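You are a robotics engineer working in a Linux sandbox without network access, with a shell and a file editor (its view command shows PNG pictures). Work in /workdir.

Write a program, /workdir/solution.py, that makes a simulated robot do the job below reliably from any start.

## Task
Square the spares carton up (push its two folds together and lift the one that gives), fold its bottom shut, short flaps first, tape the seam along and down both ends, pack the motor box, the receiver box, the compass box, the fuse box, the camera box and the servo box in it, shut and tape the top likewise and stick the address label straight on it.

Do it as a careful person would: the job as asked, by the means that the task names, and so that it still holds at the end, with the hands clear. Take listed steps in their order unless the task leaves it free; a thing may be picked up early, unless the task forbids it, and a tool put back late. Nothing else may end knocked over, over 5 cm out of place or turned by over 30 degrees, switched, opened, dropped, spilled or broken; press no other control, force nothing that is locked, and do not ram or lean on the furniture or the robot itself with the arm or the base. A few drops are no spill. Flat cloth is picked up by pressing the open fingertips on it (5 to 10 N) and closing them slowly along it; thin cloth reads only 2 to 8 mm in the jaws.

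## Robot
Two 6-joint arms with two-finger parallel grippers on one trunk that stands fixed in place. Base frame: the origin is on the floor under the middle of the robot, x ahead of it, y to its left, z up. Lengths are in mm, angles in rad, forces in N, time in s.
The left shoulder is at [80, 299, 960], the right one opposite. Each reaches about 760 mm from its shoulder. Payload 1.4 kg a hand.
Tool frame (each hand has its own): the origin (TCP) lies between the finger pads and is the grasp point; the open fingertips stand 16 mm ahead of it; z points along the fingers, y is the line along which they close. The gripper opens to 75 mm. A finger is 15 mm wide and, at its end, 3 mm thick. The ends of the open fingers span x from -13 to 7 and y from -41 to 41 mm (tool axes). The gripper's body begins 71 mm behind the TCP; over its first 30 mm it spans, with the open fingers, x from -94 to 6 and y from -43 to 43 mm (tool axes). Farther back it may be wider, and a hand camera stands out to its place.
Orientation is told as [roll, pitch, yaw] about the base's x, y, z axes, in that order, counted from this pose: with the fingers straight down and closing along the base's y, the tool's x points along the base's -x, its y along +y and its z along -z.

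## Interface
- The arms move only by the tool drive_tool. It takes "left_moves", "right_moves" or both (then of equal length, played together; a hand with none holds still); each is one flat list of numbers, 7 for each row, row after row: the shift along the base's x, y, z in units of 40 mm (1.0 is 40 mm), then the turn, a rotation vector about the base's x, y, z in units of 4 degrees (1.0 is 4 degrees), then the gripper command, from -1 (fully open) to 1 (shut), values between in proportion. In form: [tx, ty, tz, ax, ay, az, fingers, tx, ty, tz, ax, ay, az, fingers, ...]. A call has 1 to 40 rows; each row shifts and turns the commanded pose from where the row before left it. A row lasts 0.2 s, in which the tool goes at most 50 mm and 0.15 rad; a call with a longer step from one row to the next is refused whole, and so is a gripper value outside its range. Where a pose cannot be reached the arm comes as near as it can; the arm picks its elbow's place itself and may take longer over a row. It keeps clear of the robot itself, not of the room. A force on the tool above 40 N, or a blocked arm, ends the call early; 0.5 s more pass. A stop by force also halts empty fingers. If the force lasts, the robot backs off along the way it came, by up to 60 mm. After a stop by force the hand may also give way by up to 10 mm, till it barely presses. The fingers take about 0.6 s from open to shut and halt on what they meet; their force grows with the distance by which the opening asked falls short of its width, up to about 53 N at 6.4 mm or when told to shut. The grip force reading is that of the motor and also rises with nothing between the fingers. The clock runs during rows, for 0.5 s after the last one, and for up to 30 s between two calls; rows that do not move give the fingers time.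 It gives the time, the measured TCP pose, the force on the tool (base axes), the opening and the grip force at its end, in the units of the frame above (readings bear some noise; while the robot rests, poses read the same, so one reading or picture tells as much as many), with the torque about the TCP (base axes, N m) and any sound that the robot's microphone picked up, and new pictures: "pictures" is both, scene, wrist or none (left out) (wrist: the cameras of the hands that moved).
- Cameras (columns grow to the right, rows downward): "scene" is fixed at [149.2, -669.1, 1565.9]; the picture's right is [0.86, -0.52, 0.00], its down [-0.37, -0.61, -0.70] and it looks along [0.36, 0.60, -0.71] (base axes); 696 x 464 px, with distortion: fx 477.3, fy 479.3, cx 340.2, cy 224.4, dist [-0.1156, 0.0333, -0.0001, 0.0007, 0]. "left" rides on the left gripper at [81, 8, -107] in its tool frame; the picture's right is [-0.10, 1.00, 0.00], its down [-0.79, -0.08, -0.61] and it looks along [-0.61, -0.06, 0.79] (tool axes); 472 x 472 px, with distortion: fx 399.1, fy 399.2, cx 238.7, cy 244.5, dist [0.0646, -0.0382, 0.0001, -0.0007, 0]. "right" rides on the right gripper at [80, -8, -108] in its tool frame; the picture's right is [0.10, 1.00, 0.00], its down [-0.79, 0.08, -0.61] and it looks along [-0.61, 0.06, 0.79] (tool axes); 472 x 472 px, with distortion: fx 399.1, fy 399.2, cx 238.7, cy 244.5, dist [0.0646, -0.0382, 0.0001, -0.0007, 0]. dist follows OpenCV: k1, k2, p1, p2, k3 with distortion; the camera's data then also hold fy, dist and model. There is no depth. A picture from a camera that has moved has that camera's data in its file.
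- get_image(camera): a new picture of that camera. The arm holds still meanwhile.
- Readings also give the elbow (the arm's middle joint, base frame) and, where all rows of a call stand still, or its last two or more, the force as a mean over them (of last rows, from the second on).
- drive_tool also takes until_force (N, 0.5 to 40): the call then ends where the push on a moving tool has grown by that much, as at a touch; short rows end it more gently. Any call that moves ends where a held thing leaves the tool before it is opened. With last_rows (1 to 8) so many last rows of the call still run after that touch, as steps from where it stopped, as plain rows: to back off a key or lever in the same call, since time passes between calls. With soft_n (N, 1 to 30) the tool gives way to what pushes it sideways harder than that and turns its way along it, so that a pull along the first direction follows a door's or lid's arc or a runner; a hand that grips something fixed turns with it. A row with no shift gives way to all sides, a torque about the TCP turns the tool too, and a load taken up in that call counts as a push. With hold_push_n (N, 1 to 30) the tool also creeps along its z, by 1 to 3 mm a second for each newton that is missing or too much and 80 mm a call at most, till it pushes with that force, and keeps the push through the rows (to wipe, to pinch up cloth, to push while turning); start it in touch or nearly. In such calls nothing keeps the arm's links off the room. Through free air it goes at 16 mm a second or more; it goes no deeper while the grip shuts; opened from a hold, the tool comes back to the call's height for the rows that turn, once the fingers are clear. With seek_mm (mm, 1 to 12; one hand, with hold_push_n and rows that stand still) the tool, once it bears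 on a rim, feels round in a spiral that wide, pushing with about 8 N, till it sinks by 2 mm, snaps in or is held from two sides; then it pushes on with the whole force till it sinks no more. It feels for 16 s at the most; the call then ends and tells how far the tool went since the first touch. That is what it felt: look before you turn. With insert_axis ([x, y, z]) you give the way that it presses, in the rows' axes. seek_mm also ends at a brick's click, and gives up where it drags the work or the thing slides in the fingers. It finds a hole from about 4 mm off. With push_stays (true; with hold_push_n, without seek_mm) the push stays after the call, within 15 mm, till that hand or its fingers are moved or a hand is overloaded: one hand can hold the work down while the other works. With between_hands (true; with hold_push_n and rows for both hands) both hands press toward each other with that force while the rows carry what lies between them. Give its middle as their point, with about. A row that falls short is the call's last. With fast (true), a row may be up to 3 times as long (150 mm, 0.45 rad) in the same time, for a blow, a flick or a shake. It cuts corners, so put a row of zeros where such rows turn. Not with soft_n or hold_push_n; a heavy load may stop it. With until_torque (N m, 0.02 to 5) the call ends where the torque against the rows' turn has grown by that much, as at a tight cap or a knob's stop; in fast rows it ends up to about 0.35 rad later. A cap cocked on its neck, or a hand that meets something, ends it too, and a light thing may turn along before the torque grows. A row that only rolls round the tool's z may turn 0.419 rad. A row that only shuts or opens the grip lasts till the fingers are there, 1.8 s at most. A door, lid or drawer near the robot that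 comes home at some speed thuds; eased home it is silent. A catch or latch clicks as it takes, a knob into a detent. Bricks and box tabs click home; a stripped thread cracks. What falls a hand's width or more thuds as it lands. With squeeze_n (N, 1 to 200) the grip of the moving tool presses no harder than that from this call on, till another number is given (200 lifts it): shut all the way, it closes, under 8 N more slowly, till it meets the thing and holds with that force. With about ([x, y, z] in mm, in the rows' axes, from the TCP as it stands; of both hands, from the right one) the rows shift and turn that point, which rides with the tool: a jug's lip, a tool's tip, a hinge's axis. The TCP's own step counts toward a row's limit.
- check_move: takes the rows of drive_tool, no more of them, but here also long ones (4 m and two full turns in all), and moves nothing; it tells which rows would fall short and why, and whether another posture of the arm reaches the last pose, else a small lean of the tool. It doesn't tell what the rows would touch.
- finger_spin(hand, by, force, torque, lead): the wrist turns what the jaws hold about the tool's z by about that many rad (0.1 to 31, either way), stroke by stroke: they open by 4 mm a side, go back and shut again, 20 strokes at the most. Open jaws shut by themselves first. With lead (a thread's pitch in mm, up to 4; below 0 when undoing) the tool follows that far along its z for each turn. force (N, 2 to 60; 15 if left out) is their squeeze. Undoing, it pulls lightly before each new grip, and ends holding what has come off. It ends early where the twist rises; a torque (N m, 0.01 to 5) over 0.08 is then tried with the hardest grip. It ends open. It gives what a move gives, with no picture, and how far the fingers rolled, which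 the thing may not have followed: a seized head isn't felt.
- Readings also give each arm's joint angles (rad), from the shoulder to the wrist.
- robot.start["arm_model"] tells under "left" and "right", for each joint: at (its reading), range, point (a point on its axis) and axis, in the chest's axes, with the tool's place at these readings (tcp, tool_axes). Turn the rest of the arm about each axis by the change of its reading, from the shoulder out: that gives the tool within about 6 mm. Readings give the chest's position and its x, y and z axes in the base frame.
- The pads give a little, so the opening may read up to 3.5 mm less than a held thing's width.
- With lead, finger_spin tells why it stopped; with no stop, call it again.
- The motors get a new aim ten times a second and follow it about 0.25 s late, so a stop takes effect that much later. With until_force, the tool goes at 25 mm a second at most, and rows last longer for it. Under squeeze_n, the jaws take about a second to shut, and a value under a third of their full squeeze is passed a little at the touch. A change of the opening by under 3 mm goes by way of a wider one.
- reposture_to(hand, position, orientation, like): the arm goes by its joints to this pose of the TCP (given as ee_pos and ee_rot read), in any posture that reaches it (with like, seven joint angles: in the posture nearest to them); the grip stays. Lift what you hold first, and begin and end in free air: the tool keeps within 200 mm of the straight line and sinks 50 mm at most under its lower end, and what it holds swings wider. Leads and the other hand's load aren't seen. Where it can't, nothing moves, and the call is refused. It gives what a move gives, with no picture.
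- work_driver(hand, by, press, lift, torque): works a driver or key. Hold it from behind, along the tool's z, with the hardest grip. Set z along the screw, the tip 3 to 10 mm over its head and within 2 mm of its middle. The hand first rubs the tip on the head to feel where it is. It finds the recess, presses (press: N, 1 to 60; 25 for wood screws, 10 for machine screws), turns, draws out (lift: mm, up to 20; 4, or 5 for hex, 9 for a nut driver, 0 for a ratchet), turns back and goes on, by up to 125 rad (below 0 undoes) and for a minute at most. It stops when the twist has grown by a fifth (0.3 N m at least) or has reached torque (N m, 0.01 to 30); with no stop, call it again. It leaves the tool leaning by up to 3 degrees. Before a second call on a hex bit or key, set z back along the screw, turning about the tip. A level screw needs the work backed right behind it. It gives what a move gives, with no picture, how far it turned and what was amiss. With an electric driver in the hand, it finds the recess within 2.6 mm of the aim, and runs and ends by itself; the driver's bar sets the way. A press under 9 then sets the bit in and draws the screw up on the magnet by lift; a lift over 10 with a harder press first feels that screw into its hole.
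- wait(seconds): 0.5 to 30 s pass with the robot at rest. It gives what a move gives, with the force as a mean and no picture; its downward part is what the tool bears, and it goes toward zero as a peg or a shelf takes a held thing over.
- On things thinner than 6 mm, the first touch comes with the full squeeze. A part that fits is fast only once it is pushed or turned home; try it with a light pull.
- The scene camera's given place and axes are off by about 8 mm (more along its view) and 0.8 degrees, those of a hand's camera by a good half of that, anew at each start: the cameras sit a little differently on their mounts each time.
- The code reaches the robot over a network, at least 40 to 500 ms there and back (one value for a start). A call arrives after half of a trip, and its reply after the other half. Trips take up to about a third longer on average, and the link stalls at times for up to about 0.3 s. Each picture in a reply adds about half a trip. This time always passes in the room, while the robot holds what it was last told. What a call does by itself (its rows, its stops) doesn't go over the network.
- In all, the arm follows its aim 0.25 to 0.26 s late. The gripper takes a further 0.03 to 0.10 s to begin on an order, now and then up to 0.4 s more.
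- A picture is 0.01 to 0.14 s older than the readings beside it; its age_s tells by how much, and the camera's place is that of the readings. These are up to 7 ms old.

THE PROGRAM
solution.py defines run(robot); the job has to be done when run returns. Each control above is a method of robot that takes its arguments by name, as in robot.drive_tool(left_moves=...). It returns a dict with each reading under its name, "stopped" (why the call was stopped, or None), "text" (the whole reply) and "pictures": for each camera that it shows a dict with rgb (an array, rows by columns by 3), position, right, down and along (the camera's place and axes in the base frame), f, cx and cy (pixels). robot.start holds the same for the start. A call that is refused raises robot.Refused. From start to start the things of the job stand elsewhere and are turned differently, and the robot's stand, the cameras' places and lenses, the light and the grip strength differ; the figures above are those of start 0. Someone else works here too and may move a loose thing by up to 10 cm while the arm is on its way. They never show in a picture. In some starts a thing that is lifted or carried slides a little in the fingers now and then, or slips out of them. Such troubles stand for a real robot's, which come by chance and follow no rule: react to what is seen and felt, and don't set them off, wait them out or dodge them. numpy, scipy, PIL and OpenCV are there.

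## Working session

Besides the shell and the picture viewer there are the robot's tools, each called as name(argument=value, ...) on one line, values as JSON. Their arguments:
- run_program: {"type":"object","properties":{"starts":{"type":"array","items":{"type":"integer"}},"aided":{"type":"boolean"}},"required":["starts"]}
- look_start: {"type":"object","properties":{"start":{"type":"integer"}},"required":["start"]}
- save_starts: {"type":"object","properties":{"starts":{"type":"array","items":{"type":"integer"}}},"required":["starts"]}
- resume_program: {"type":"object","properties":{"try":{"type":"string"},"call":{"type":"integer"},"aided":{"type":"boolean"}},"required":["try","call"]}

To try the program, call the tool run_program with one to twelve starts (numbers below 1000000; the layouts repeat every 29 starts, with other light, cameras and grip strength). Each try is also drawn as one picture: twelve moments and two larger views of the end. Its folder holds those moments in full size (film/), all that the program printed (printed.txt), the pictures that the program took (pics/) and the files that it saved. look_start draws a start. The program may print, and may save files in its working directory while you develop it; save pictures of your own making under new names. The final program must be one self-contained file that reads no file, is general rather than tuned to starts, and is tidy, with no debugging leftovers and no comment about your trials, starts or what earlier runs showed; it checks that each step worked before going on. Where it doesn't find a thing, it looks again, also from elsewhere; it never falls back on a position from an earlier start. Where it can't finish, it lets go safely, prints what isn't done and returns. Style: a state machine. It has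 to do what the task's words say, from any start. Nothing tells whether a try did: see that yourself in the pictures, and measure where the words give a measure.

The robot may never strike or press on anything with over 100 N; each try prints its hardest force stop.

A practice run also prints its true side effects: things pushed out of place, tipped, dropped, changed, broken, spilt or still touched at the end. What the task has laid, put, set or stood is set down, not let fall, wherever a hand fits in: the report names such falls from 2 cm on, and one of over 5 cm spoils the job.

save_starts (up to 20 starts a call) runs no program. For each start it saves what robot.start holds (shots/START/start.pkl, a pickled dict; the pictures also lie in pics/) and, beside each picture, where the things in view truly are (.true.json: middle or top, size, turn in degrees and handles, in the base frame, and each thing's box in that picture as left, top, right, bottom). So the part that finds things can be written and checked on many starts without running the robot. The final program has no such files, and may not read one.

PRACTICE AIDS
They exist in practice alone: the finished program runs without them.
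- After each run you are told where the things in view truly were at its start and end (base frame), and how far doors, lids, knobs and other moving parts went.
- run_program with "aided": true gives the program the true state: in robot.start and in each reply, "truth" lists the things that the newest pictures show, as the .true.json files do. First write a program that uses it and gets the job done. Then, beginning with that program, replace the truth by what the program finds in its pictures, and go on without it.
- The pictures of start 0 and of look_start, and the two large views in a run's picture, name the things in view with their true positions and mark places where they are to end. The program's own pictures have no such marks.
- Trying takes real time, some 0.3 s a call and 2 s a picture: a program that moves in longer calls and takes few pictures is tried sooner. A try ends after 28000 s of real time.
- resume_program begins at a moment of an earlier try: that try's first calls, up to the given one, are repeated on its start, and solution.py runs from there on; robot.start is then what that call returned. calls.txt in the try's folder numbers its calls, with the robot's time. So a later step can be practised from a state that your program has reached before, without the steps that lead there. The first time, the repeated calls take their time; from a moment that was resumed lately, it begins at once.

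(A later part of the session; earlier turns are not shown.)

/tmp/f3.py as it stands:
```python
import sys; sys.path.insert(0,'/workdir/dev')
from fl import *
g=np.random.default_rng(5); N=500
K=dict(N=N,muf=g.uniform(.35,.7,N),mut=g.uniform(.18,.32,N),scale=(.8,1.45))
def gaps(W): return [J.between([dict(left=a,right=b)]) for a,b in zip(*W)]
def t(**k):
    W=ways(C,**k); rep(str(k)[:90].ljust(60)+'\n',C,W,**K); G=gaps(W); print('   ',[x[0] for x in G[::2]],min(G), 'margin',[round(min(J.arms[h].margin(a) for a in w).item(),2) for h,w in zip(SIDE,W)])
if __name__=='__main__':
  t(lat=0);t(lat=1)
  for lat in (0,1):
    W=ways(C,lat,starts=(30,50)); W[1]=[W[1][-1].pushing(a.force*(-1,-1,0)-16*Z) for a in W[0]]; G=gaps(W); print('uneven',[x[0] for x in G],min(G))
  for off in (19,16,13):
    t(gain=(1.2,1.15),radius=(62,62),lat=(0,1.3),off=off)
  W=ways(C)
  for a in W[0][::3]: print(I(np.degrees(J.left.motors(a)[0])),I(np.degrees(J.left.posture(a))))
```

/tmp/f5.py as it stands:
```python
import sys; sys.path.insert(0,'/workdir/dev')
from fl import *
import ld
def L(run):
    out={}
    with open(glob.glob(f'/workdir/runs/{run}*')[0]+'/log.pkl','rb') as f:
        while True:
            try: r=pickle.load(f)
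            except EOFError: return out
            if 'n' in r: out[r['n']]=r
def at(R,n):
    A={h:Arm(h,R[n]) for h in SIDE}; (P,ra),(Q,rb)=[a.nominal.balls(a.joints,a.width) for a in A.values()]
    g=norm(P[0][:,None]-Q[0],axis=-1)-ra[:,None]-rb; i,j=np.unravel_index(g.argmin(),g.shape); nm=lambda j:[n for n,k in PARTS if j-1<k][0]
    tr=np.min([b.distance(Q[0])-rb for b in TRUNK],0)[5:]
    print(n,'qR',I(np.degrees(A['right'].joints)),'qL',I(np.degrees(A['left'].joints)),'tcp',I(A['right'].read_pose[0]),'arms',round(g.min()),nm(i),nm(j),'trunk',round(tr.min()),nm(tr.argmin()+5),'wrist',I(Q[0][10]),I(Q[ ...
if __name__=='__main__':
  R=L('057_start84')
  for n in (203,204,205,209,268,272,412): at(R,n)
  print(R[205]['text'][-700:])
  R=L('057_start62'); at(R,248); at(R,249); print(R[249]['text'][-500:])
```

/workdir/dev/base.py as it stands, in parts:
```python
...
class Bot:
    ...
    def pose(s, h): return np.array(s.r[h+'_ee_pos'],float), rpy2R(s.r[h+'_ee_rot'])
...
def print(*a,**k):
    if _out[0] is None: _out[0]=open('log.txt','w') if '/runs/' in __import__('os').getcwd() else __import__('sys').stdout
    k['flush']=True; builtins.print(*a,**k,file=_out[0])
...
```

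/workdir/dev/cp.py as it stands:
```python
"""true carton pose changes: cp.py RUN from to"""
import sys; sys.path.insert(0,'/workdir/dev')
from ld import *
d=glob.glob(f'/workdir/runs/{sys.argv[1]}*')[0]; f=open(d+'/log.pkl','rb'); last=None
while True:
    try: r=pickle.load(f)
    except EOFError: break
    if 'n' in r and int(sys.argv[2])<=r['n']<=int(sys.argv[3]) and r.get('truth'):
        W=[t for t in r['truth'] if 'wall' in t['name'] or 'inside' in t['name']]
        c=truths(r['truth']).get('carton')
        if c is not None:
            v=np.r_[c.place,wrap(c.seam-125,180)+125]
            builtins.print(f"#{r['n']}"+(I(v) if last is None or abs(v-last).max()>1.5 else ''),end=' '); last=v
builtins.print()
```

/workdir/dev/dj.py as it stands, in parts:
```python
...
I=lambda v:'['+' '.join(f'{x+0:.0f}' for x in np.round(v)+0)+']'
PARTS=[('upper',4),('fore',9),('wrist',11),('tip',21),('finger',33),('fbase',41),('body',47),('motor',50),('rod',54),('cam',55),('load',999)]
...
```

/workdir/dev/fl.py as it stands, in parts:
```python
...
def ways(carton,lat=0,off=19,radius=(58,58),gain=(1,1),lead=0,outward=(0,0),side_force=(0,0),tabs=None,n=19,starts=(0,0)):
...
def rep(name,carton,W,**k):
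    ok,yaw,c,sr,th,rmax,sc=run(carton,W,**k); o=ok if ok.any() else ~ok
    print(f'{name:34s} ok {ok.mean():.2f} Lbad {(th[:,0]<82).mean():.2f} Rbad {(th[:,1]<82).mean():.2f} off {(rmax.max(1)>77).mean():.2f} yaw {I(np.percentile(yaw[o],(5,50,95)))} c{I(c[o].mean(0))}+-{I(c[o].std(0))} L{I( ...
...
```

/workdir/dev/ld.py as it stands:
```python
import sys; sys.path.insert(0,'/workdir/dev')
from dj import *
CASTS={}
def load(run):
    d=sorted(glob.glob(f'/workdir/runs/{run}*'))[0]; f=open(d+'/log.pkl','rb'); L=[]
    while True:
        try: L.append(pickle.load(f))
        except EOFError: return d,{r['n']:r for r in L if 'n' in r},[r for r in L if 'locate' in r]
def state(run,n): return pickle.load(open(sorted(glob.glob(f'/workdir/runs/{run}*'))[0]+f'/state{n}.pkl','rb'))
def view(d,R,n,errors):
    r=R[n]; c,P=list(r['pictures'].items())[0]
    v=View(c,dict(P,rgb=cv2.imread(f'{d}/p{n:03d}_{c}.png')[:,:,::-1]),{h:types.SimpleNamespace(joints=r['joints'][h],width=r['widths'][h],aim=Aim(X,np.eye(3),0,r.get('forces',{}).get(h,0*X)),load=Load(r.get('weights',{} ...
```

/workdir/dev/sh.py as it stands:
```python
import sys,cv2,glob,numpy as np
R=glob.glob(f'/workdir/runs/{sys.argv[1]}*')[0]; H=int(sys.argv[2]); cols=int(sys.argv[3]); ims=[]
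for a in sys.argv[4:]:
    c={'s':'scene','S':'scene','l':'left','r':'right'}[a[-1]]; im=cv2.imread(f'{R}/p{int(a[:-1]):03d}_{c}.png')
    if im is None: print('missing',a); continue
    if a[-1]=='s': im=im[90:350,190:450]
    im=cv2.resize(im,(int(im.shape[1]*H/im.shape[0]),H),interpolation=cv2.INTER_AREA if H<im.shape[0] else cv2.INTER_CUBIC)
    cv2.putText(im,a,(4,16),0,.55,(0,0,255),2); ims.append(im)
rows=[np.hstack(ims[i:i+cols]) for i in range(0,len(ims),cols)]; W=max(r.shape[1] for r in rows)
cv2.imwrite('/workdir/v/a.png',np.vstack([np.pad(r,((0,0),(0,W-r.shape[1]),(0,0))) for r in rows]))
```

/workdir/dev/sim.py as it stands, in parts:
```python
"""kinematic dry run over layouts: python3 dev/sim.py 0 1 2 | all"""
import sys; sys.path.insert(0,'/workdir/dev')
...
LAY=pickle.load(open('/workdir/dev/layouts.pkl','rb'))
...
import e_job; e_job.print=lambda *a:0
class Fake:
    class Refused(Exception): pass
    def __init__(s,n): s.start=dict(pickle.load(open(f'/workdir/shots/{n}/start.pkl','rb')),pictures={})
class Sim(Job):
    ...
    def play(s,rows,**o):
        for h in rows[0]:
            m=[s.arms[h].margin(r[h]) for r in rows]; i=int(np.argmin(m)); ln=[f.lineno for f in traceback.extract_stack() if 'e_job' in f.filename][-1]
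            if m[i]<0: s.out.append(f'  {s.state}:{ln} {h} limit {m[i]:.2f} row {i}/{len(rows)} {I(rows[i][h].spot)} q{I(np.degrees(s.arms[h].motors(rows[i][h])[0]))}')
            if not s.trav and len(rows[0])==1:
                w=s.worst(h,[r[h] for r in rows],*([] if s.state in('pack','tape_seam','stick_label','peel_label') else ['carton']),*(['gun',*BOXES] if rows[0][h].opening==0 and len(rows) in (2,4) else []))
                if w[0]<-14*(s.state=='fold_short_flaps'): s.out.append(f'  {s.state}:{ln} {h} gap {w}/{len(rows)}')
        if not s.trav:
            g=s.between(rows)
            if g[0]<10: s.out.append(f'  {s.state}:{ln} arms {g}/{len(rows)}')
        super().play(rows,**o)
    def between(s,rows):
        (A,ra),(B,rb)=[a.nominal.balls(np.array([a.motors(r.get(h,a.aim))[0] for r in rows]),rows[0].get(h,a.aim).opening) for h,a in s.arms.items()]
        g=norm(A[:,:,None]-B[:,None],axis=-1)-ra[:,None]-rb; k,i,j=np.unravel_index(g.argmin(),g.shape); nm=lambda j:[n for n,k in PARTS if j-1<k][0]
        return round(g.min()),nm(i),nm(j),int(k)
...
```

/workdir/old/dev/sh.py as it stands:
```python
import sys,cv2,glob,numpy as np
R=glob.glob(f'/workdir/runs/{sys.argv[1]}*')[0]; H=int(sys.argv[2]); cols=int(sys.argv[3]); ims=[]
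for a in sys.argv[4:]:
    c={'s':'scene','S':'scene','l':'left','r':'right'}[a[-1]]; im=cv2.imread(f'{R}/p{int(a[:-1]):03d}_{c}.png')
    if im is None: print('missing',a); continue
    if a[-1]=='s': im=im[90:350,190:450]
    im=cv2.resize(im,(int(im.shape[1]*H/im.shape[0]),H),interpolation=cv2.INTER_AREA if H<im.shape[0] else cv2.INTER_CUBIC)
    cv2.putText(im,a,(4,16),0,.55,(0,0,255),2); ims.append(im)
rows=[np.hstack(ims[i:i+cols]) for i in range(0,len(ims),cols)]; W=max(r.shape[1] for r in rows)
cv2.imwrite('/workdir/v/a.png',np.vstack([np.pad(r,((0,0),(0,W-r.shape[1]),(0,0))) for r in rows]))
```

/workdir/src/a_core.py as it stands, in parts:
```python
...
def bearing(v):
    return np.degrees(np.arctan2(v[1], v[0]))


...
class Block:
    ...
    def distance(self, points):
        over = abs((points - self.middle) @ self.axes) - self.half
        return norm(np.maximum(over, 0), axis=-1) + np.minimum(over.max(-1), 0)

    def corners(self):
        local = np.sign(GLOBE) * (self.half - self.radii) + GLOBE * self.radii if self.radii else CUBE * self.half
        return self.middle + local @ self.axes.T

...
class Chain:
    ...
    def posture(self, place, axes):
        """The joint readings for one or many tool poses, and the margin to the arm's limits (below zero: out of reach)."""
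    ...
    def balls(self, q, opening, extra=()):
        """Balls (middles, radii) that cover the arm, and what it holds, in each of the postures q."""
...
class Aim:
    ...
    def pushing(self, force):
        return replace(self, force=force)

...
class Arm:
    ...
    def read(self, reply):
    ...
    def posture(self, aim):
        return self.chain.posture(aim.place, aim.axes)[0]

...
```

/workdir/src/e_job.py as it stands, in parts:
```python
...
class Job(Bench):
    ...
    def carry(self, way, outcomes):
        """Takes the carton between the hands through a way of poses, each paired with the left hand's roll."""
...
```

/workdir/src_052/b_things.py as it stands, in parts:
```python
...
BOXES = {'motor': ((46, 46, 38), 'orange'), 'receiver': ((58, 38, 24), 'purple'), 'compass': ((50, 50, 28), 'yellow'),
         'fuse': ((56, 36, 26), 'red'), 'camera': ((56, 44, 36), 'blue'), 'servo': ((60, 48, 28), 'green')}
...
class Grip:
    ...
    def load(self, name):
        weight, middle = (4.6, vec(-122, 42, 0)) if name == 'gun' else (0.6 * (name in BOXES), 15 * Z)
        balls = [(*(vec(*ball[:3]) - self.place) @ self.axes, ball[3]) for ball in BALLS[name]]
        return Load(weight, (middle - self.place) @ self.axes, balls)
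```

```bash
cd /workdir && ls runs/057_start84/p20[6-9]* runs/057_start84/p21[0-9]* | tr '\n' ' '; python3 dev/sh.py 057_start84 700 2 206s 207l; dev/lq 057_start84 209 218 200;  dev/lq 057_start84 328 345 150
```

```text
runs/057_start84/p206_scene.png runs/057_start84/p207_left.png runs/057_start84/p208_right.png runs/057_start84/p212_right.png runs/057_start84/p213_scene.png --- 057_start84
 #209 R[325 115 1265] e[5 6 3] F[0 1 0] w22 !! stopped in row 11 (right hand): the arm was blocked; the commanded pose is now the measured one
 #210 L[429 146 972] e[0 0 0] F[-1 -1 0] w8 
 hold#213 gun [2 2 -10] [0 -3 0] d[1 -2 6] sup0.90/125
 #214 R[571 -373 774] e[2 -1 7] F[1 -2 1] w22 
 #215 R[570 -375 771] e[1 -3 4] F[-2 2 0] w22 
 #216 R[566 -374 766] e[-4 -2 -1] F[0 1 1] w75 
 #217 R[568 -376 833] e[0 -2 1] F[2 -2 0] w75 
--- 057_start84
== tape_seam #328 t=721
 hold#332 gun [-2 0 10] [-1 3 0] d[5 4 2] sup0.87/167
 #333 R[537 -118 881] e[-2 0 0] F[0 0 0] w22 
 #334 R[542 -116 885] e[3 1 3] F[1 -1 0] w22 
 #335 R[541 -117 884] e[2 1 2] F[0 1 1] w22 
 #336 L[416 -5 920] e[-6 5 -5] F[-3 3 17] w52 R[525 -107 882] e[-6 2 0] F[6 -3 0] w22 rip
 #337 L[416 -5 920] e[-6 5 -5] F[-5 4 18] w52 R[525 -108 914] e[-5 1 -2] F[2 -4 -2] w22 rip
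 #338 L[414 -4 918] e[-8 6 -7] F[0 0 17] w52 R[511 -94 934] e[-1 -2 -2] F[1 0 7] w22 rip
 #339 L[414 -4 918] e[-8 6 -7] F[-1 1 18] w52 R[497 -77 935] e[6 -5 -1] F[2 -1 7] w22 rip
 #340 L[414 -4 918] e[-8 6 -7] F[-2 2 19] w52 R[479 -57 935] e[8 -4 -2] F[2 0 6] w22 rip
 #341 L[439 64 919] e[1 3 -6] F[0 0 18] 
 #342 L[439 64 918] e[1 3 -6] F[1 0 17] R[439 -21 937] e[4 -2 0] F[0 -1 7] w22 rip, rip
 #343 L[438 64 918] e[1 3 -6] F[0 0 18] R[402 12 937] e[2 -3 0] F[1 1 6] w22 rip, rip
 #344 L[438 64 918] e[1 3 -6] F[0 0 18] R[367 46 938] e[2 -3 1] F[-1 -1 5] w22 rip, rip
 #345 L[437 63 918] e[-1 2 -7] F[4 -1 17] R[345 57 910] e[-3 -8 -3] F[-4 4 1] w22 rip
```

View /workdir/v/a.png

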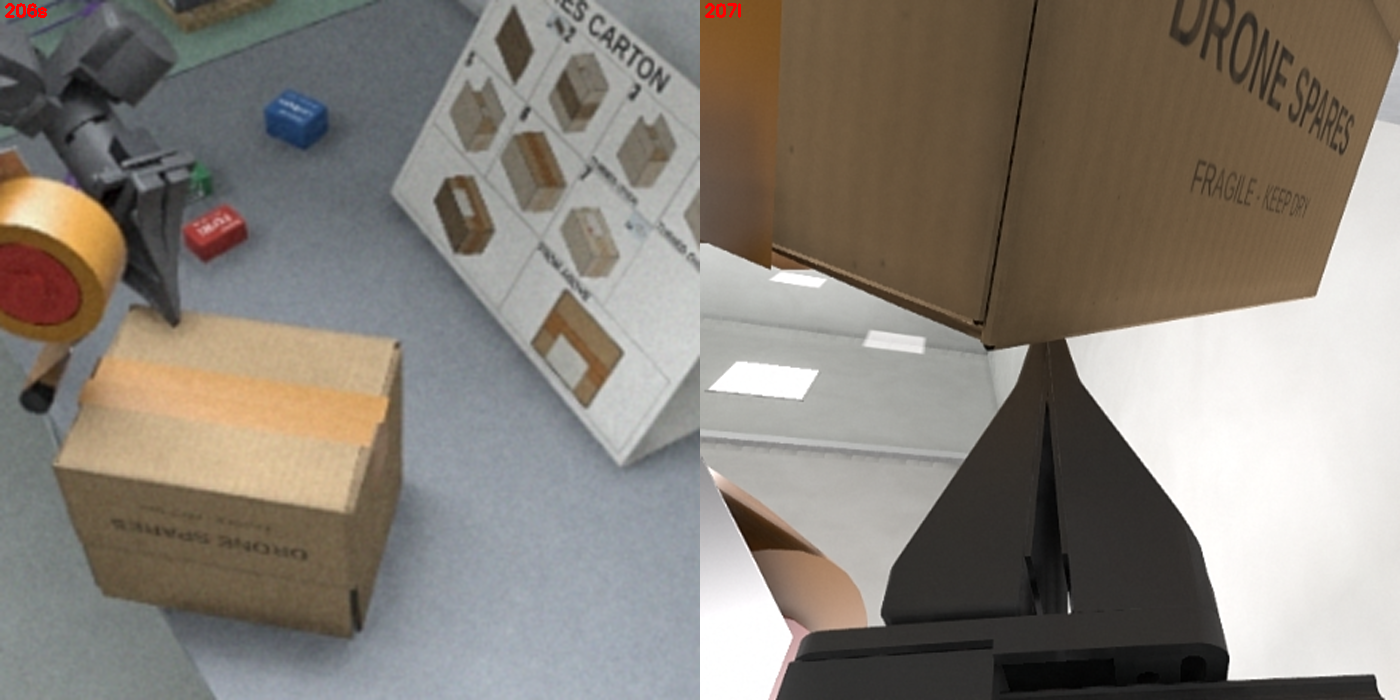

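```bash
cd /workdir && cat > /tmp/f7.py <<'E'
from f5 import *
R=L('057_start84')
for n in (203,204,205,206,207,208,209,210,267,268,272,273,347,348,349,350): print(n,R[n].get('clock'),R[n].get('right_ee_pos'),R[n].get('right_ft_force'),R[n].get('right_torque'),R[n].get('heard'),R[n]['pictures'].get('right',{}).get('position'))
for run in ('057_start62','057_start77','057_start79','057_start81','057_start83','057_start86'):
    R=L(run)
    for n in R:
        if 'snap' in (R[n].get('heard') or ''): print(run,n,R[n]['right_ee_pos'],R[n+1].get('right_ee_pos'),R[n+1].get('right_ft_force'),round(R[n+1]['clock']-R[n]['clock'],1))
E
cd /tmp; python3 f7.py; cd /workdir; grep -A1 -h snap runs/057_start{62,77,79,81,83,86}/log.txt | grep -v snap | cut -c1-140 | grep R;  dev/lq 057_start84 345 349 150
```

```text
203 457.5 [236.8, 159.4, 1050.2] [-3.9, 2.7, -3.2] [0.62, 0.68, -0.05] rip None
204 459.7 [265.6, 135.0, 1082.7] [-3.0, 4.3, -4.1] [0.58, 0.59, -0.05] snap None
205 462.7 [297.1, 105.1, 1165.4] [-0.7, 0.5, -3.9] [0.14, 0.12, 0.01] None None
206 None None None None None None
207 None None None None None None
208 None None None None None [ 243.     4.4 1095.9]
209 468.5 [300.7, 109.3, 1297.7] [0.0, 1.0, -4.3] [0.15, 0.14, 0.0] None None
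210 470.9 [300.7, 109.4, 1297.5] [0.3, -0.2, -4.3] [0.09, 0.11, -0.01] None None
267 602.4 [267.9, 134.3, 1082.0] [-2.8, 2.9, -5.2] [0.61, 0.53, 0.0] snap None
268 605.5 [300.4, 103.3, 1164.9] [0.0, -0.6, -2.9] [0.14, 0.13, -0.01] None None
272 611.0 [305.1, 106.6, 1296.9] [0.6, 0.6, -4.3] [0.18, 0.05, 0.02] None None
273 613.3 [304.7, 106.8, 1296.5] [0.0, -0.3, -3.6] [0.12, 0.12, 0.03] None None
347 769.7 [237.1, 155.9, 1063.5] [-2.9, 3.2, -1.4] [0.59, 0.59, 0.07] None None
348 None None None None None None
349 None None None None None None
350 None None None None None [ 202.7   37.3 1012. ]
057_start62 320 [290.9, 123.7, 1051.1] [324.1, 93.2, 1158.8] [0.1, -0.7, -5.4] 2.2
057_start62 610 [302.4, 132.5, 964.6] [332.7, 102.4, 1076.1] [-0.3, 0.6, -4.2] 2.3
057_start77 309 [294.2, 119.4, 1039.2] [325.1, 90.2, 1149.7] [-0.2, 0.4, -6.0] 2.4
057_start77 590 [307.3, 131.5, 959.4] [336.9, 98.8, 1070.5] [-0.7, 0.1, -5.0] 2.5
057_start79 192 [286.3, 127.8, 1058.1] [319.5, 98.5, 1164.7] [-1.6, -0.6, -4.9] 2.7
057_start79 505 [181.4, 68.5, 1158.8] [179.5, 68.2, 1158.3] [-0.7, -0.9, -4.3] 1.4
057_start79 572 [297.7, 138.6, 972.2] [329.8, 108.1, 1082.6] [0.4, 1.9, -3.9] 2.6
057_start81 186 [286.5, 118.4, 1060.0] [320.1, 88.6, 1168.4] [0.0, -0.3, -6.0] 2.4
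057_start81 522 [304.5, 135.0, 977.4] [337.9, 102.6, 1089.2] [0.0, 0.2, -4.3] 2.4
057_start83 229 [288.8, 130.5, 1051.3] [319.9, 100.0, 1162.2] [-0.8, 0.7, -5.6] 2.5
057_start83 565 [298.9, 133.5, 965.7] [328.9, 103.0, 1078.0] [-0.3, -0.6, -4.1] 2.5
057_start86 267 [286.8, 113.7, 1062.3] [320.5, 85.5, 1172.0] [-0.7, 1.3, -4.8] 2.5
  #321 L[433 60 919] e[-5 0 -5] F[-1 1 16] w0 R[342 74 974] e[3 3 7] F[0 -1 -1] w22 lb=95 rb=96 th=88 
  #611 L[435 54 840] e[-9 -3 -5] F[0 0 15] w0 R[349 82 891] e[3 6 3] F[0 1 0] w22 lt=94 th=88 
  #310 L[438 58 918] e[0 1 -6] F[-1 0 17] w0 R[340 73 974] e[1 5 7] F[0 0 -1] w22 lb=96 rb=96 th=88 
  #591 L[447 57 838] e[2 0 -7] F[-1 0 16] w0 R[349 79 894] e[1 3 5] F[-1 0 0] w22 lt=95 rt=96 th=88 
  #193 L[439 68 919] e[2 4 -5] F[0 0 15] w0 R[343 80 974] e[4 5 7] F[-2 -1 0] w22 lb=96 rb=97 th=88 
  #506 R[190 83 1154] e[0 -2 4] F[-1 -1 0] w22 lt=96 th=88 
  #573 L[441 66 840] e[-1 5 -5] F[-1 1 13] w0 R[348 87 896] e[4 8 8] F[0 2 1] w22 lt=96 th=88 
  #187 L[432 61 919] e[-4 2 -5] F[-1 0 16] w0 R[341 75 974] e[3 4 7] F[0 0 -1] w22 lb=95 rb=96 th=88 
  #523 L[443 58 840] e[0 0 -5] F[-1 1 15] w0 R[349 81 894] e[3 5 6] F[0 0 0] w22 lt=95 rt=96 th=88 
  #230 L[443 61 921] e[4 2 -3] F[0 -1 16] w0 R[343 77 977] e[3 3 10] F[-1 1 -1] w22 lb=96 rb=97 th=88 
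  #566 L[442 61 840] e[-3 2 -5] F[-1 1 17] w0 R[353 83 895] e[5 4 6] F[0 -1 0] w22 lt=95 rt=94 th=88 
  #268 L[433 54 918] e[-3 3 -7] F[-1 1 17] w0 R[340 68 974] e[2 4 7] F[-1 1 0] w22 lb=96 rb=96 th=88 
--- 057_start84
 #345 L[437 63 918] e[-1 2 -7] F[4 -1 17] R[345 57 910] e[-3 -8 -3] F[-4 4 1] w22 rip
 #346 L[438 64 918] e[0 3 -6] F[2 -2 17] R[347 60 895] e[-1 -5 -1] F[-4 4 1] w22 
 #347 L[437 64 917] e[-1 3 -7] F[3 -2 18] R[347 60 894] e[-1 -5 -2] F[-3 3 3] w22 
!! TROUBLE the tape does not stick
```

```bash
cd /workdir && cat > /tmp/f8.py <<'E'
from f3 import *
P=dict(gain=(1.2,1.15),radius=(62,62),lat=(0,1.3),off=17)
for st in ((0,0),(52,52),(30,52),(2,52),(52,2),(23,40),(10,25),(85,52),(52,85)):
    W=ways(C,starts=st,**P); rep(f'{st} together',C,W,starts=st,**K)
    if abs(st[0]-st[1])>10:
        f=int(st[1]>st[0]); V=[0,0]
        V[f]=W[f]+[W[f][-1].pushing(a.force*(-1,-1,0)-14*Z) for a in W[1-f]]; V[1-f]=[W[1-f][0].pushing(a.force*(-1,-1,0)) for a in W[f]]+W[1-f]
        rep(f'{st} in turn',C,V,starts=st,**K)
for tl in ([(-34,25,-48),(0,52,-23)],[(-50,25,-48),(0,52,-23)],[(-60,30,-55),(0,52,-23)]):
    t(tabs={'left':tl,'right':[(111,27,-68),(112,41,-78)]},**P)
K.update(muf=g.uniform(.25,.5,N),scale=(.7,1.6))
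for tl in ([(-34,25,-48),(0,52,-23)],[(-50,25,-48),(0,52,-23)],[(-60,30,-55),(0,52,-23)]):
    t(tabs={'left':tl,'right':[(111,27,-68),(112,41,-78)]},**P)
for k in (dict(gain=(1.3,1.15)),dict(gain=(1.3,1.3)),dict(gain=(1.1,1.15)),dict(lat=0,side_force=(0,.35)),dict(lat=0,side_force=(0,.5)),dict(lead=-8),dict(outward=(.1,.1))): t(**{**k,**{a:b for a,b in P.items() if a not in k}})
E
cd /tmp; python3 f8.py | cut -c1-150 | paste - - | sed 's/  */ /g' | cut -c1-260
```

```text
(0, 0) together ok 0.99 Lbad 0.00 Rbad 0.01 off 0.01 yaw [0 1 2] c[5 -1]+-[3 3] L[17 62] R[-17 62]	(52, 52) together ok 1.00 Lbad 0.00 Rbad 0.00 off 0.00 yaw [1 1 2] c[8 -5]+-[2 3] L[18 63] R[-11 60]
(30, 52) together ok 1.00 Lbad 0.00 Rbad 0.00 off 0.00 yaw [1 2 3] c[9 -9]+-[2 4] L[17 62] R[-15 64]	(30, 52) in turn ok 0.13 Lbad 0.00 Rbad 0.00 off 0.87 yaw [-1 0 1] c[2 1]+-[3 3] L[21 66] R[-8 61]
(2, 52) together ok 0.55 Lbad 0.43 Rbad 0.00 off 0.42 yaw [-2 0 2] c[3 -6]+-[1 5] L[17 63] R[-5 61]	(2, 52) in turn ok 0.85 Lbad 0.11 Rbad 0.00 off 0.12 yaw [-4 -2 1] c[2 -3]+-[2 4] L[17 63] R[-11 67]
(52, 2) together ok 0.46 Lbad 0.00 Rbad 0.51 off 0.44 yaw [4 6 9] c[10 5]+-[2 5] L[17 64] R[-17 60]	(52, 2) in turn ok 0.37 Lbad 0.00 Rbad 0.16 off 0.62 yaw [4 6 9] c[9 -4]+-[1 2] L[14 70] R[-17 63]
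(23, 40) together ok 1.00 Lbad 0.00 Rbad 0.00 off 0.00 yaw [1 2 3] c[8 -8]+-[1 4] L[17 62] R[-13 63]	(23, 40) in turn ok 0.10 Lbad 0.00 Rbad 0.00 off 0.90 yaw [-2 -1 0] c[4 -2]+-[2 5] L[17 61] R[-9 64]
(10, 25) together ok 0.98 Lbad 0.02 Rbad 0.00 off 0.01 yaw [-1 1 2] c[7 -7]+-[1 3] L[17 62] R[-9 64]	(10, 25) in turn ok 0.56 Lbad 0.01 Rbad 0.00 off 0.44 yaw [-5 -2 0] c[5 -4]+-[2 5] L[16 61] R[-10 68]
(85, 52) together ok 1.00 Lbad 0.00 Rbad 0.00 off 0.00 yaw [0 0 0] c[1 1]+-[1 2] L[17 62] R[-4 54]	(85, 52) in turn ok 0.97 Lbad 0.00 Rbad 0.00 off 0.03 yaw [0 0 1] c[0 0]+-[1 2] L[16 66] R[-4 54]
(52, 85) together ok 1.00 Lbad 0.00 Rbad 0.00 off 0.00 yaw [0 0 1] c[3 -5]+-[1 3] L[22 65] R[-17 62]	(52, 85) in turn ok 0.99 Lbad 0.00 Rbad 0.00 off 0.01 yaw [0 0 0] c[1 -2]+-[1 2] L[25 66] R[-17 61]
{'tabs': {'left': [(-34, 25, -48), (0, 52, -23)], 'right': [(111, 27, -68), (112, 41, -78)	 ok 0.99 Lbad 0.00 Rbad 0.01 off 0.01 yaw [0 1 2] c[5 -1]+-[3 3] L[17 62] R[-17 62]
 [170, 115, 79, 59, 56, 56, 58, 64, 80, 88] (55, 'tip', 'tip', 0) margin [0.56, 0.19]	{'tabs': {'left': [(-50, 25, -48), (0, 52, -23)], 'right': [(111, 27, -68), (112, 41, -78)
 ok 0.99 Lbad 0.00 Rbad 0.01 off 0.00 yaw [0 1 2] c[4 -1]+-[3 3] L[17 62] R[-17 62]	 [169, 117, 81, 60, 56, 55, 57, 63, 80, 88] (55, 'tip', 'tip', 0) margin [0.22, 0.19]
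{'tabs': {'left': [(-60, 30, -55), (0, 52, -23)], 'right': [(111, 27, -68), (112, 41, -78)	 ok 0.99 Lbad 0.00 Rbad 0.01 off 0.00 yaw [0 1 2] c[4 -1]+-[3 3] L[17 62] R[-17 62]
 [169, 117, 81, 60, 57, 56, 57, 64, 80, 88] (56, 'tip', 'tip', 0) margin [0.05, 0.19]	{'tabs': {'left': [(-34, 25, -48), (0, 52, -23)], 'right': [(111, 27, -68), (112, 41, -78)
 ok 0.88 Lbad 0.08 Rbad 0.02 off 0.10 yaw [0 1 3] c[4 -1]+-[4 3] L[17 63] R[-16 62]	 [170, 115, 79, 59, 56, 56, 58, 64, 80, 88] (55, 'tip', 'tip', 0) margin [0.56, 0.19]
{'tabs': {'left': [(-50, 25, -48), (0, 52, -23)], 'right': [(111, 27, -68), (112, 41, -78)	 ok 0.91 Lbad 0.06 Rbad 0.02 off 0.07 yaw [0 1 3] c[4 -1]+-[3 3] L[17 63] R[-16 62]
 [169, 117, 81, 60, 56, 55, 57, 63, 80, 88] (55, 'tip', 'tip', 0) margin [0.22, 0.19]	{'tabs': {'left': [(-60, 30, -55), (0, 52, -23)], 'right': [(111, 27, -68), (112, 41, -78)
 ok 0.93 Lbad 0.05 Rbad 0.01 off 0.05 yaw [0 1 2] c[4 -1]+-[3 3] L[17 63] R[-16 62]	 [169, 117, 81, 60, 57, 56, 57, 64, 80, 88] (56, 'tip', 'tip', 0) margin [0.05, 0.19]
{'gain': (1.3, 1.15), 'radius': (62, 62), 'lat': (0, 1.3), 'off': 17}	 ok 0.90 Lbad 0.03 Rbad 0.04 off 0.09 yaw [0 1 4] c[5 -1]+-[4 3] L[17 63] R[-16 62]
 [170, 113, 76, 57, 54, 54, 57, 64, 81, 89] (54, 'tip', 'tip', 0) margin [0.56, 0.19]	{'gain': (1.3, 1.3), 'radius': (62, 62), 'lat': (0, 1.3), 'off': 17}
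 ok 0.90 Lbad 0.03 Rbad 0.03 off 0.10 yaw [0 1 3] c[6 -1]+-[4 3] L[17 63] R[-15 62]	 [170, 112, 75, 55, 53, 54, 58, 66, 86, 92] (53, 'tip', 'tip', 0) margin [0.56, 0.19]
{'gain': (1.1, 1.15), 'radius': (62, 62), 'lat': (0, 1.3), 'off': 17}	 ok 0.82 Lbad 0.17 Rbad 0.01 off 0.15 yaw [0 0 2] c[4 0]+-[3 3] L[17 63] R[-15 61]
 [170, 117, 82, 62, 58, 57, 58, 64, 80, 88] (57, 'tip', 'tip', 0) margin [0.56, 0.19]	{'lat': 0, 'side_force': (0, 0.35), 'gain': (1.2, 1.15), 'radius': (62, 62), 'off': 17}
 ok 0.89 Lbad 0.08 Rbad 0.02 off 0.10 yaw [0 0 3] c[4 -1]+-[3 3] L[17 63] R[-17 62]	 [170, 115, 79, 60, 58, 58, 61, 67, 83, 88] (58, 'tip', 'tip', 0) margin [0.56, 0.19]
{'lat': 0, 'side_force': (0, 0.5), 'gain': (1.2, 1.15), 'radius': (62, 62), 'off': 17}	 ok 0.88 Lbad 0.08 Rbad 0.02 off 0.10 yaw [-1 0 1] c[5 -1]+-[3 3] L[17 63] R[-15 62]
 [170, 114, 78, 58, 56, 57, 60, 66, 82, 88] (56, 'tip', 'tip', 0) margin [0.56, 0.19]	{'lead': -8, 'gain': (1.2, 1.15), 'radius': (62, 62), 'lat': (0, 1.3), 'off': 17}
 ok 0.91 Lbad 0.05 Rbad 0.01 off 0.08 yaw [0 0 2] c[5 1]+-[3 4] L[17 63] R[-16 61]	 [170, 118, 80, 60, 54, 54, 58, 66, 82, 88] (54, 'tip', 'tip', 0) margin [0.56, 0.19]
{'outward': (0.1, 0.1), 'gain': (1.2, 1.15), 'radius': (62, 62), 'lat': (0, 1.3), 'off': 1	 ok 0.84 Lbad 0.05 Rbad 0.06 off 0.15 yaw [0 1 3] c[4 -1]+-[3 3] L[17 63] R[-15 63]
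 [170, 113, 75, 53, 49, 48, 49, 56, 75, 88] (48, 'tip', 'tip', 0) margin [0.56, 0.19]	
```

```bash
cd /workdir && dev/lq 057_start69 107 146 150; python3 dev/cp.py 057_start69 108 140 | cut -c1-120;  dev/lq 057_start72 597 609 170; dev/lq 057_start83 455 483 170
```

```text
--- 057_start69
== stand_carton #107 t=241
 #110 L[439 206 822] e[-2 0 -1] F[0 -1 0] w65 
 #111 L[441 206 823] e[0 0 0] F[0 0 0] w65 
 #112 L[440 181 827] e[-1 -3 4] F[0 8 0] w65 R[443 -43 826] e[1 2 3] F[1 -7 0] 
 #113 L[439 181 840] e[-2 -4 2] F[-1 8 -1] w65 R[443 -43 840] e[1 2 2] F[2 -8 -1] 
 #114 L[373 59 883] e[1 -10 14] F[-4 5 2] w65 R[504 -110 883] e[-2 6 14] F[3 -3 3] th=69 
 #115 L[362 84 873] e[3 -3 5] F[0 -1 0] w65 R[521 -135 870] e[1 0 1] F[-2 1 1] th=70 
== stand_carton #116 t=265
 see118 carton[452 -22 871] D139 sh109 d[1 -2 0]-0 true sh110 sup0.96/195
== fold_short_flaps #122 t=276
 #125 L[341 75 869] e[-2 1 -2] F[-2 0 1] w64 R[560 -116 875] e[1 1 3] F[2 0 0] th=70 
 #126 L[343 75 870] e[0 0 -1] F[0 0 -1] w64 R[559 -116 873] e[0 0 1] F[2 0 0] th=70 
 #127 L[376 43 891] e[11 -12 19] F[-1 0 0] w64 R[520 -83 876] e[-17 13 5] F[-3 0 -1] th=44 
!! TROUBLE the carton is not between the fingertips
 #131 R[547 -165 925] e[10 0 4] F[-2 2 -1] w8 th=64 
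 #132 R[542 -166 920] e[5 -1 0] F[1 0 0] w8 th=64 
 #133 R[544 -166 921] e[7 -1 0] F[-1 1 -1] w8 th=64 
 #134 L[353 72 1090] e[5 1 4] F[0 -1 0] w72 th=65 
 #135 L[350 73 1090] e[2 1 4] F[1 0 0] w72 th=65 
 #136 L[347 73 1086] e[-1 1 0] F[1 0 0] w72 th=65 
== fold_short_flaps #139 t=310
 see141 carton[480 -17 871] D158 sh114 d[0 0 0]-1 true sh115 sup1.00/219
!! TROUBLE a place is out of reach of the right arm
#108[446 73 824 91] #109 #110 #111 #112 #113[445 73 837 92] #114[455 -15 878 139] #115[457 -15 871 139] #116 #117 #118 #
--- 057_start72
== pack #597 t=1269
== fold_short_flaps #598 t=1270
 see600 carton[432 40 793] D120 sh88 d[0 0 1]+0 true sh88 sup0.94/193
 #606 L[332 212 872] e[1 3 0] F[0 -1 0] R[533 -130 869] e[-1 1 0] F[-1 0 0] 
 #607 L[331 210 872] e[0 1 0] F[0 0 0] 
 #608 L[400 122 832] e[-2 31 29] F[-1 2 2] R[602 -48 907] e[140 -36 105] F[2 1 1] ft=3 !! stopped in row 25 (right hand): the arm was blocked (hand on something outside);
!! TROUBLE a move ended early: stopped in row 25 (right hand): the arm was blocked (hand on something outside); the commanded pose is now the measured one
--- 057_start83
 #455 L[406 96 801] e[2 3 -2] F[2 -1 2] R[475 -11 805] e[5 -3 2] F[-2 1 1] 
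 #456 L[386 125 781] e[6 -5 4] F[0 -3 1] 
 #457 L[398 103 792] e[-6 11 -11] F[3 -1 1] 
 #458 R[496 -49 778] e[2 -3 2] F[0 3 0] 
 #459 R[473 -19 795] e[3 -11 -8] F[1 1 0] 
 #460 L[392 117 897] e[2 2 -2] F[2 0 0] R[483 -29 901] e[0 2 2] F[1 0 0] 
== fold_long_flaps #461 t=912
 see463 carton[444 41 793] D123 sh87 d[1 0 1]+0 true sh88 sup0.92/208
 #469 L[370 156 801] e[2 0 2] F[-1 1 0] w65 R[517 -73 795] e[0 -1 -4] F[1 0 1] 
 #470 L[368 156 799] e[0 0 0] F[1 0 -1] w65 R[515 -71 794] e[-2 1 -5] F[-1 0 0] 
 #471 L[386 140 802] e[6 1 4] F[-5 7 1] w65 R[499 -55 795] e[-7 -1 -4] F[7 -8 0] 
 #472 L[371 103 804] e[2 4 -4] F[-3 6 -1] w65 R[506 -77 804] e[-6 4 -4] F[1 -4 1] 
 #473 L[364 59 803] e[5 0 1] F[-6 7 1] w65 R[516 -104 800] e[-2 2 -1] F[1 -5 1] 
 #474 L[347 74 805] e[3 -1 3] F[0 0 -2] w65 R[531 -124 798] e[-3 -2 -3] F[-4 1 0] 
 see476 carton[436 -26 794] D132 sh88 d[1 -3 1]-0 true sh88 sup0.95/224
 #482 L[499 54 914] e[5 -1 14] F[-2 2 7] w9 R[380 -105 903] e[2 2 3] F[0 1 0] ft=-12 
 #483 L[500 55 912] e[6 -1 12] F[-2 1 11] w9 R[381 -106 903] e[3 1 3] F[1 1 1] ft=-12 
```

```bash
cd /workdir && python3 dev/sh.py 057_start72 520 3 601s 609s 611r; for d in runs/052_* runs/057_*; do awk -v d=${d: -2} '/^== stand_carton/{c++} c==1&&/L\[3[0-9]+ [0-9]+ 8[6-9][0-9]\].*R\[/&&!p{p=1; l=$0} c==2&&/see/&&!/NONE/{print d,l,$7,$8; exit}' $d/log.txt; done | sed -E 's/ w[0-9]+//g; s/[LR]\[[^]]*\]//g; s/  */ /g'; grep -h "stock" runs/057_start72/log.txt | cut -c1-100
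```

```text
missing 601s
35 #110 e[4 1 5] F[-3 4 1] e[0 4 2] F[5 -4 1] th=93 D124 sh87
37 #154 e[7 -2 2] F[-3 5 0] e[3 3 4] F[2 -4 1] th=91 D125 sh89
38 #110 e[8 2 5] F[-3 6 0] e[-3 3 2] F[5 -6 2] th=91 D125 sh89
41 #110 e[5 -1 2] F[-4 6 0] e[0 2 2] F[3 -5 1] th=92 D124 sh88
42 #140 e[8 0 7] F[-4 6 2] e[0 1 8] F[4 -6 2] th=92 carton[439 -25
45 #145 e[3 -1 6] F[-3 6 0] e[2 1 1] F[3 -3 1] th=92 D124 sh87
46 #110 e[1 0 4] F[-3 6 0] e[-2 3 4] F[3 -4 1] th=91 D125 sh89
47 #230 e[2 0 4] F[-3 6 1] e[1 3 3] F[6 -6 1] th=91 D125 sh89
49 #104 e[5 -2 7] F[-2 5 1] e[0 2 4] F[4 -4 0] th=92 D124 sh89
53 #95 e[5 2 7] F[-3 5 0] e[-1 5 4] F[3 -4 2] th=90 D125 sh90
55 #125 e[5 4 4] F[-4 6 1] e[-5 6 6] F[2 -5 2] th=92 D124 sh88
56 #112 e[5 -4 9] F[-4 4 1] e[1 0 3] F[3 -4 0] th=88 D128 sh93
59 #116 e[4 1 3] F[-4 5 0] e[1 3 3] F[4 -5 2] th=96 D121 sh85
62 #170 e[2 0 4] F[-4 6 1] e[-2 3 1] F[1 -5 1] th=91 D125 sh89
69 #114 e[1 -10 14] F[-4 5 2] e[-2 6 14] F[3 -3 3] th=69 D139 sh109
72 #149 e[4 -1 3] F[-5 6 1] e[1 2 3] F[3 -5 1] th=92 D124 sh88
73 #144 e[13 2 6] F[-2 5 0] e[-4 5 8] F[2 -5 1] th=108 D114 sh84
77 #161 e[5 1 2] F[-4 6 0] e[-2 4 4] F[3 -5 0] th=95 D122 sh85
79 #114 e[7 2 7] F[-4 5 0] e[-2 2 2] F[3 -4 0] th=93 D124 sh88
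81 #109 e[1 -1 5] F[-4 6 2] e[1 3 5] F[4 -4 2] th=92 D124 sh89
83 #152 e[8 2 9] F[-4 5 0] e[1 3 -1] F[4 -4 0] th=89 D127 sh90
84 #129 e[9 1 8] F[-4 4 -1] e[-1 3 5] F[4 -4 1] th=91 D125 sh88
86 #116 e[10 0 3] F[-3 6 1] e[-2 0 3] F[4 -5 1] th=100 D117 sh82
 stock [5 -3 0] sheet[596 -41 740] y-3 card[1 0 0]+0 true  gund[0 1 0]+0 feed[0 1 0]-0 motd[0 -1 0]+[ WARN:0@0.006] global loadsave.cpp:275 findDecoder imread_('/workdir/runs/057_start72/p601_scene.png'): can't open/read file: check file path/integrity
```

View /workdir/v/a.png

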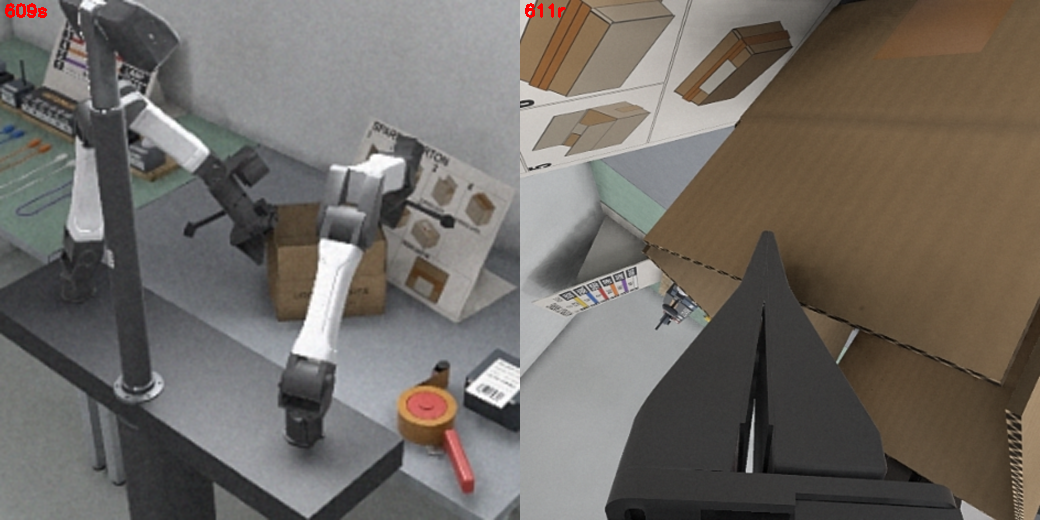

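```bash
cd /workdir && sed -n 1,45p src/b_things.py | cut -c1-230; cat > /tmp/g1.py <<'E'
import sys; sys.path.insert(0,'/workdir/dev')
from sim import *
for n in sorted(range(29),key=lambda n:LAY[n]['sheet'].place[0]):
    t=LAY[n]; s=t['sheet']; front=min(b.corners()[:,0].min()+25*(k=='carton') for k in ('carton','gun',*BOXES) for b in t[k].blocks)
    print(n,I(s.place[:2]),round(bearing(s.axes[:,0])),'f',round(front),end=' | ')
E
python3 /tmp/g1.py
```

```text
from a_core import *  # build: skip


# ---------------------------------------------------------------- the things

WALLS = ('front', 'right', 'back', 'left')
FLAPS = [(wall, end) for end in (-1, 1) for wall in WALLS]
FLAP, CARD = 80.0, 3.0
BOXES = {'motor': ((46, 46, 38), 'orange'), 'receiver': ((58, 38, 24), 'purple'), 'compass': ((50, 50, 28), 'yellow'),
         'fuse': ((56, 36, 26), 'red'), 'camera': ((56, 44, 36), 'blue'), 'servo': ((60, 48, 28), 'green')}
SHAPES = {name: [block((0, 0, size[2] / 2), size, tint)] for name, (size, tint) in BOXES.items()}
SHAPES['gun'] = [block((-229, 33, 1), (130, 22, 32.5), 'red', (6, 6, 6)), block((-104, 59, 25.5), (71, 71, 1), 'red', (35.5, 35.5, 0)),
                 block((-104, 59, 0), (106, 106, 50), 'tape', (53, 53, 0)), block((0, 0, 0), (24.6, 24.6, 48), 'tape', (12.3, 12.3, 0)),
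                 Block(vec(-34, 39, 0), about(2, rad(27.5)), vec(0.2, 50, 24), 'tape'), block((2, 20, 0), (16, 18, 44)), block((0, 0, 26), (24, 24, 2))]
SHAPES['label'] = [block((0, 0, 0), (114, 76, 0.2), 'white')]
SHAPES['feeder'] = [block((30, 0, -38), (110, 118, 74), 'dark'), *SHAPES['label']]
SHEET_UP = swing(Z, X, 29)
SHAPES['sheet'] = [Block(150 * SHEET_UP + 40 * np.cross(Y, SHEET_UP), frame(SHEET_UP, X), vec(48, 220, 160))]
SHEET_PROBES = {tint: np.array([left * Y + up * SHEET_UP for left, up in spots]) for tint, spots in {
    'ink': [(143, 222), (43, 230), (-55, 230), (-153, 230), (146, 138), (48, 140), (-50, 132), (125, 45), (80, 45), (-70, 62), (-125, 62)],
    'paper': [(97, 228), (-8, 228), (-102, 228), (60, 187), (-120, 140), (-170, 140), (175, 50), (25, 50), (-20, 50), (-175, 50), (60, 95)]}.items()}
SHAPES['unknown'] = [block((500, 0, 30), (1000, 1800, 100)), block((770, 0, 160), (400, 660, 400))]
BALLS = {name: [(*corner * (vec(*size) / 2 - 9) + size[2] / 2 * Z, 12) for corner in CUBE] for name, (size, _) in BOXES.items()}
BALLS['gun'] = [*((x, y, z, r) for x, y, r in [(0, 0, 14), (-11, 16, 12), (-45, 20, 18)] for z in (-14, 14)),
                *((*vec(-104, 59, 0) + 28 * heading(a), 32) for a in range(0, 360, 60)), *((x, 33, 0, 19) for x in range(-170, -290, -22))]
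BALLS['label'] = [(x, y, 0, 22) for x in (-10, 38) for y in (-20, 20)]


@dataclass
class Thing:
    """Something rigid: its name, the place of its origin and its axes as columns."""
    name: str
    place: np.ndarray
    axes: np.ndarray

    @cached_property
    def blocks(self):
        return [replace(b, middle=self.at(*b.middle), axes=self.axes @ b.axes) for b in SHAPES[self.name]]

    def at(self, *local):
        return self.place + self.axes @ vec(*local)

    def varied(self, change):
        """The thing, shifted along its own axes and turned about them (in degrees)."""
        return replace(self, place=self.at(*change[:3]), axes=self.axes @ turn(rad(change[3:6])))
7 [597 108] 2 f 169 | 14 [618 -29] 0 f 239 | 22 [630 29] -3 f 199 | 21 [646 23] 11 f 249 | 17 [647 100] -1 f 233 | 6 [654 35] -6 f 226 | 3 [667 -32] -4 f 185 | 15 [684 -53] 2 f 251 | 13 [691 -43] 2 f 253 | 20 [692 -16] 5 f 282 | 28 [694 42] 13 f 267 | 10 [698 -53] 8 f 258 | 23 [705 -4] 7 f 312 | 18 [706 -102] 8 f 326 | 19 [713 -123] 6 f 268 | 24 [718 -22] -6 f 353 | 1 [720 -11] 5 f 345 | 2 [729 18] 8 f 353 | 16 [736 -165] 10 f 303 | 25 [736 94] 6 f 286 | 8 [753 89] 7 f 299 | 11 [758 83] 3 f 353 | 27 [758 59] 7 f 330 | 26 [759 49] -1 f 356 | 4 [770 55] 4 f 293 | 9 [792 112] 2 f 315 | 5 [793 167] -2 f 323 | 0 [793 64] -8 f 344 | 12 [795 123] 0 f 357 | 
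```

```bash
cd /workdir && cat dev/ed.py && python3 - <<'E'
import re
p='dev/sim.py'; s=open(p).read()
s=s.replace("""        if not s.trav:
            g=s.between""","""            if not s.trav and len(rows[0])==2:
                for k,t in s.things.items():
                    if k!='carton':
                        a=s.arms[h]; P,r=a.chain.balls(np.array([a.posture(x[h]) for x in rows]),rows[0][h].opening,a.load.balls); g=np.min([b.distance(P) for b in t.blocks],0)-r; i,j=np.unravel_index(g.argmin(),g.shape)
                        if g.min()<NEAR: s.out.append(f'  {s.state}:{ln} {h} {k} {g.min():.0f} {[n for n,k in PARTS if j-1<k][0]} {i}/{len(rows)}')
        if not s.trav:
            g=s.between""").replace("class Fake:","NEAR=15\nclass Fake:").replace("    def between(s,rows):","""    def carry(s,way,outcomes):
        for k,t in s.things.items():
            if k!='carton':
                g=[min(b.distance(c.corners()).min() for b in t.blocks for c in pose.blocks) for pose,_ in way]
                if min(g)<NEAR: s.out.append(f'  {s.state} carton-{k} {I(g)}')
        super().carry(way,outcomes)
    def between(s,rows):""")
open(p,'w').write(s)
E
python3 dev/sim.py 7 14 22 21
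```

```text
import glob
def R(x,y,count=1):
    hits=[f for f in glob.glob('/workdir/src/*.py')+['/workdir/dev/dj.py'] if __import__('os').path.exists(f) and x in open(f).read()]
    assert len(hits)==1,(hits,x); s=open(hits[0]).read(); assert count is None or s.count(x)==count,(s.count(x),x); open(hits[0],'w').write(s.replace(x,y))
def D(name,new):
    """replace a whole def (method or function) by name"""
    import re
    hits=[(f,m) for f in glob.glob('/workdir/src/*.py') for m in re.finditer(r'^( *)def '+name+r'\(',open(f).read(),re.M)]
    assert len(hits)==1,(name,hits); f,m=hits[0]; s=open(f).read(); n=len(m.group(1))
    e=re.compile(r'\n+(?= {0,%d}\S)|\n*\Z'%n).search(s,m.end()); new=new.strip('\n')
    open(f,'w').write(s[:m.start()]+new+(s[e.start():] if new else s[e.end():]))
7: t=874 cpu=30 pics=177 clear=2 pack=7 skew=0
14: t=901 cpu=34 pics=182 clear=3 pack=7 skew=10
  square_carton:291 left camera 11 body 4/6
  fold_long_flaps:321 right sheet 13 wrist 3/5
  fold_long_flaps:322 right sheet 13 wrist 0/8
  turn_for_label:317 right sheet 13 wrist 2/7
22: t=893 cpu=29 pics=182 clear=1 pack=9 skew=-5
21: t=881 cpu=30 pics=177 clear=1 pack=8 skew=0
```

```bash
cd /workdir && cat > /tmp/g2.py <<'E'
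from f5 import *
R=L('057_start72'); st=ld.state('057_start72',598)
for n in (607,608):
    at(R,n); a=Arm('right',R[n]); a.chain=st['arms']['right'].chain; P,r=a.chain.balls(a.joints,0)
    for k,t in st['things'].items():
        g=np.min([b.distance(P[0]) for b in t.blocks],0)-r; print('  ',k,I(t.middle),round(g.min()),[n for n,k in PARTS if g.argmin()-1<k][0])
print([(t['name'],t.get('now'),t.get('centre')) for t in R[609]['truth']])
print(R[608]['text'][-300:])
E
cd /tmp; python3 g2.py; cd /workdir; tail -n 6 runs/057_start72/calls.txt; ls runs/057_start72/p60* ; python3 dev/sh.py 057_start72 520 3 603s 610l 602r
```

```text
607 qR [8 31 103 14 46 -85] qL [-18 -28 161 2 -7 42] tcp [528 -146 867] arms 344 fbase fbase trunk 250 fore wrist [489 -242 1047] [523 -238 1028] cam [540 -286 880]
   sheet [596 -41 740] 87 cam
   carton [430 39 794] 14 tip
   feeder [436 -449 815] 107 cam
   gun [302 -411 769] 120 cam
608 qR [20 48 59 43 33 -85] qL [-23 13 125 13 -18 33] tcp [590 -54 916] arms 161 fbase fbase trunk 251 fore wrist [555 -123 1111] [587 -111 1092] cam [613 -187 957]
   sheet [596 -41 740] 61 cam
   carton [430 39 794] 39 tip
   feeder [436 -449 815] 250 cam
   gun [302 -411 769] 215 upper
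[('spares carton', None, [554.0, 103.0, 792.0]), ('motor box', None, [471.0, 20.0, 790.0]), ('spares carton inside', None, None), ('receiver box', None, [454.0, 38.0, 759.0]), ('compass box', None, [544.0, 41.0, 761.0]), ('fuse box', None, [496.0, -3.0, 759.0]), ('camera box', None, [517.0, 59.0, 793.0]), ('servo box', None, [499.0, 76.0, 761.0]), ('address label', None, [432.0, -447.0, 815.0]), ('spares carton right top flap', 1.3, [584.0, -34.0, 880.0]), ('spares carton left top flap', 2.0, [419.0, 113.0, 880.0]), ('spares carton left wall', 87.6, [418.0, 114.0, 792.0]), ('spares carton left bottom flap', 89.9, [450.0, 88.0, 746.0]), ('spares carton right wall', 87.6, [585.0, -35.0, 792.0]), ('spares carton back top flap', 0.7, [450.0, -23.0, 884.0]), ('spares carton front top flap', 3.4, [552.0, 101.0, 884.0])]
ht joints allow a turn about the tool's z of: [1.047, -0.524]
chest position: [-0.0, 0.1, 959.9]
chest axes: [[1.0, 0.0, 0.0], [0.0, 1.0, 0.0], [0.0, 0.0, 1.0]]
stops so far: 2
stopped in row 25 (right hand): the arm was blocked (hand on something outside); the commanded pose is now the measured one
606 1286.5 s drive_tool
607 1287.8 s drive_tool
608 1294.4 s drive_tool
609 1294.8 s get_image
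610 1295.5 s get_image
611 1296.1 s get_image
runs/057_start72/p600_left.png
runs/057_start72/p602_right.png
runs/057_start72/p603_scene.png
runs/057_start72/p609_scene.png
```

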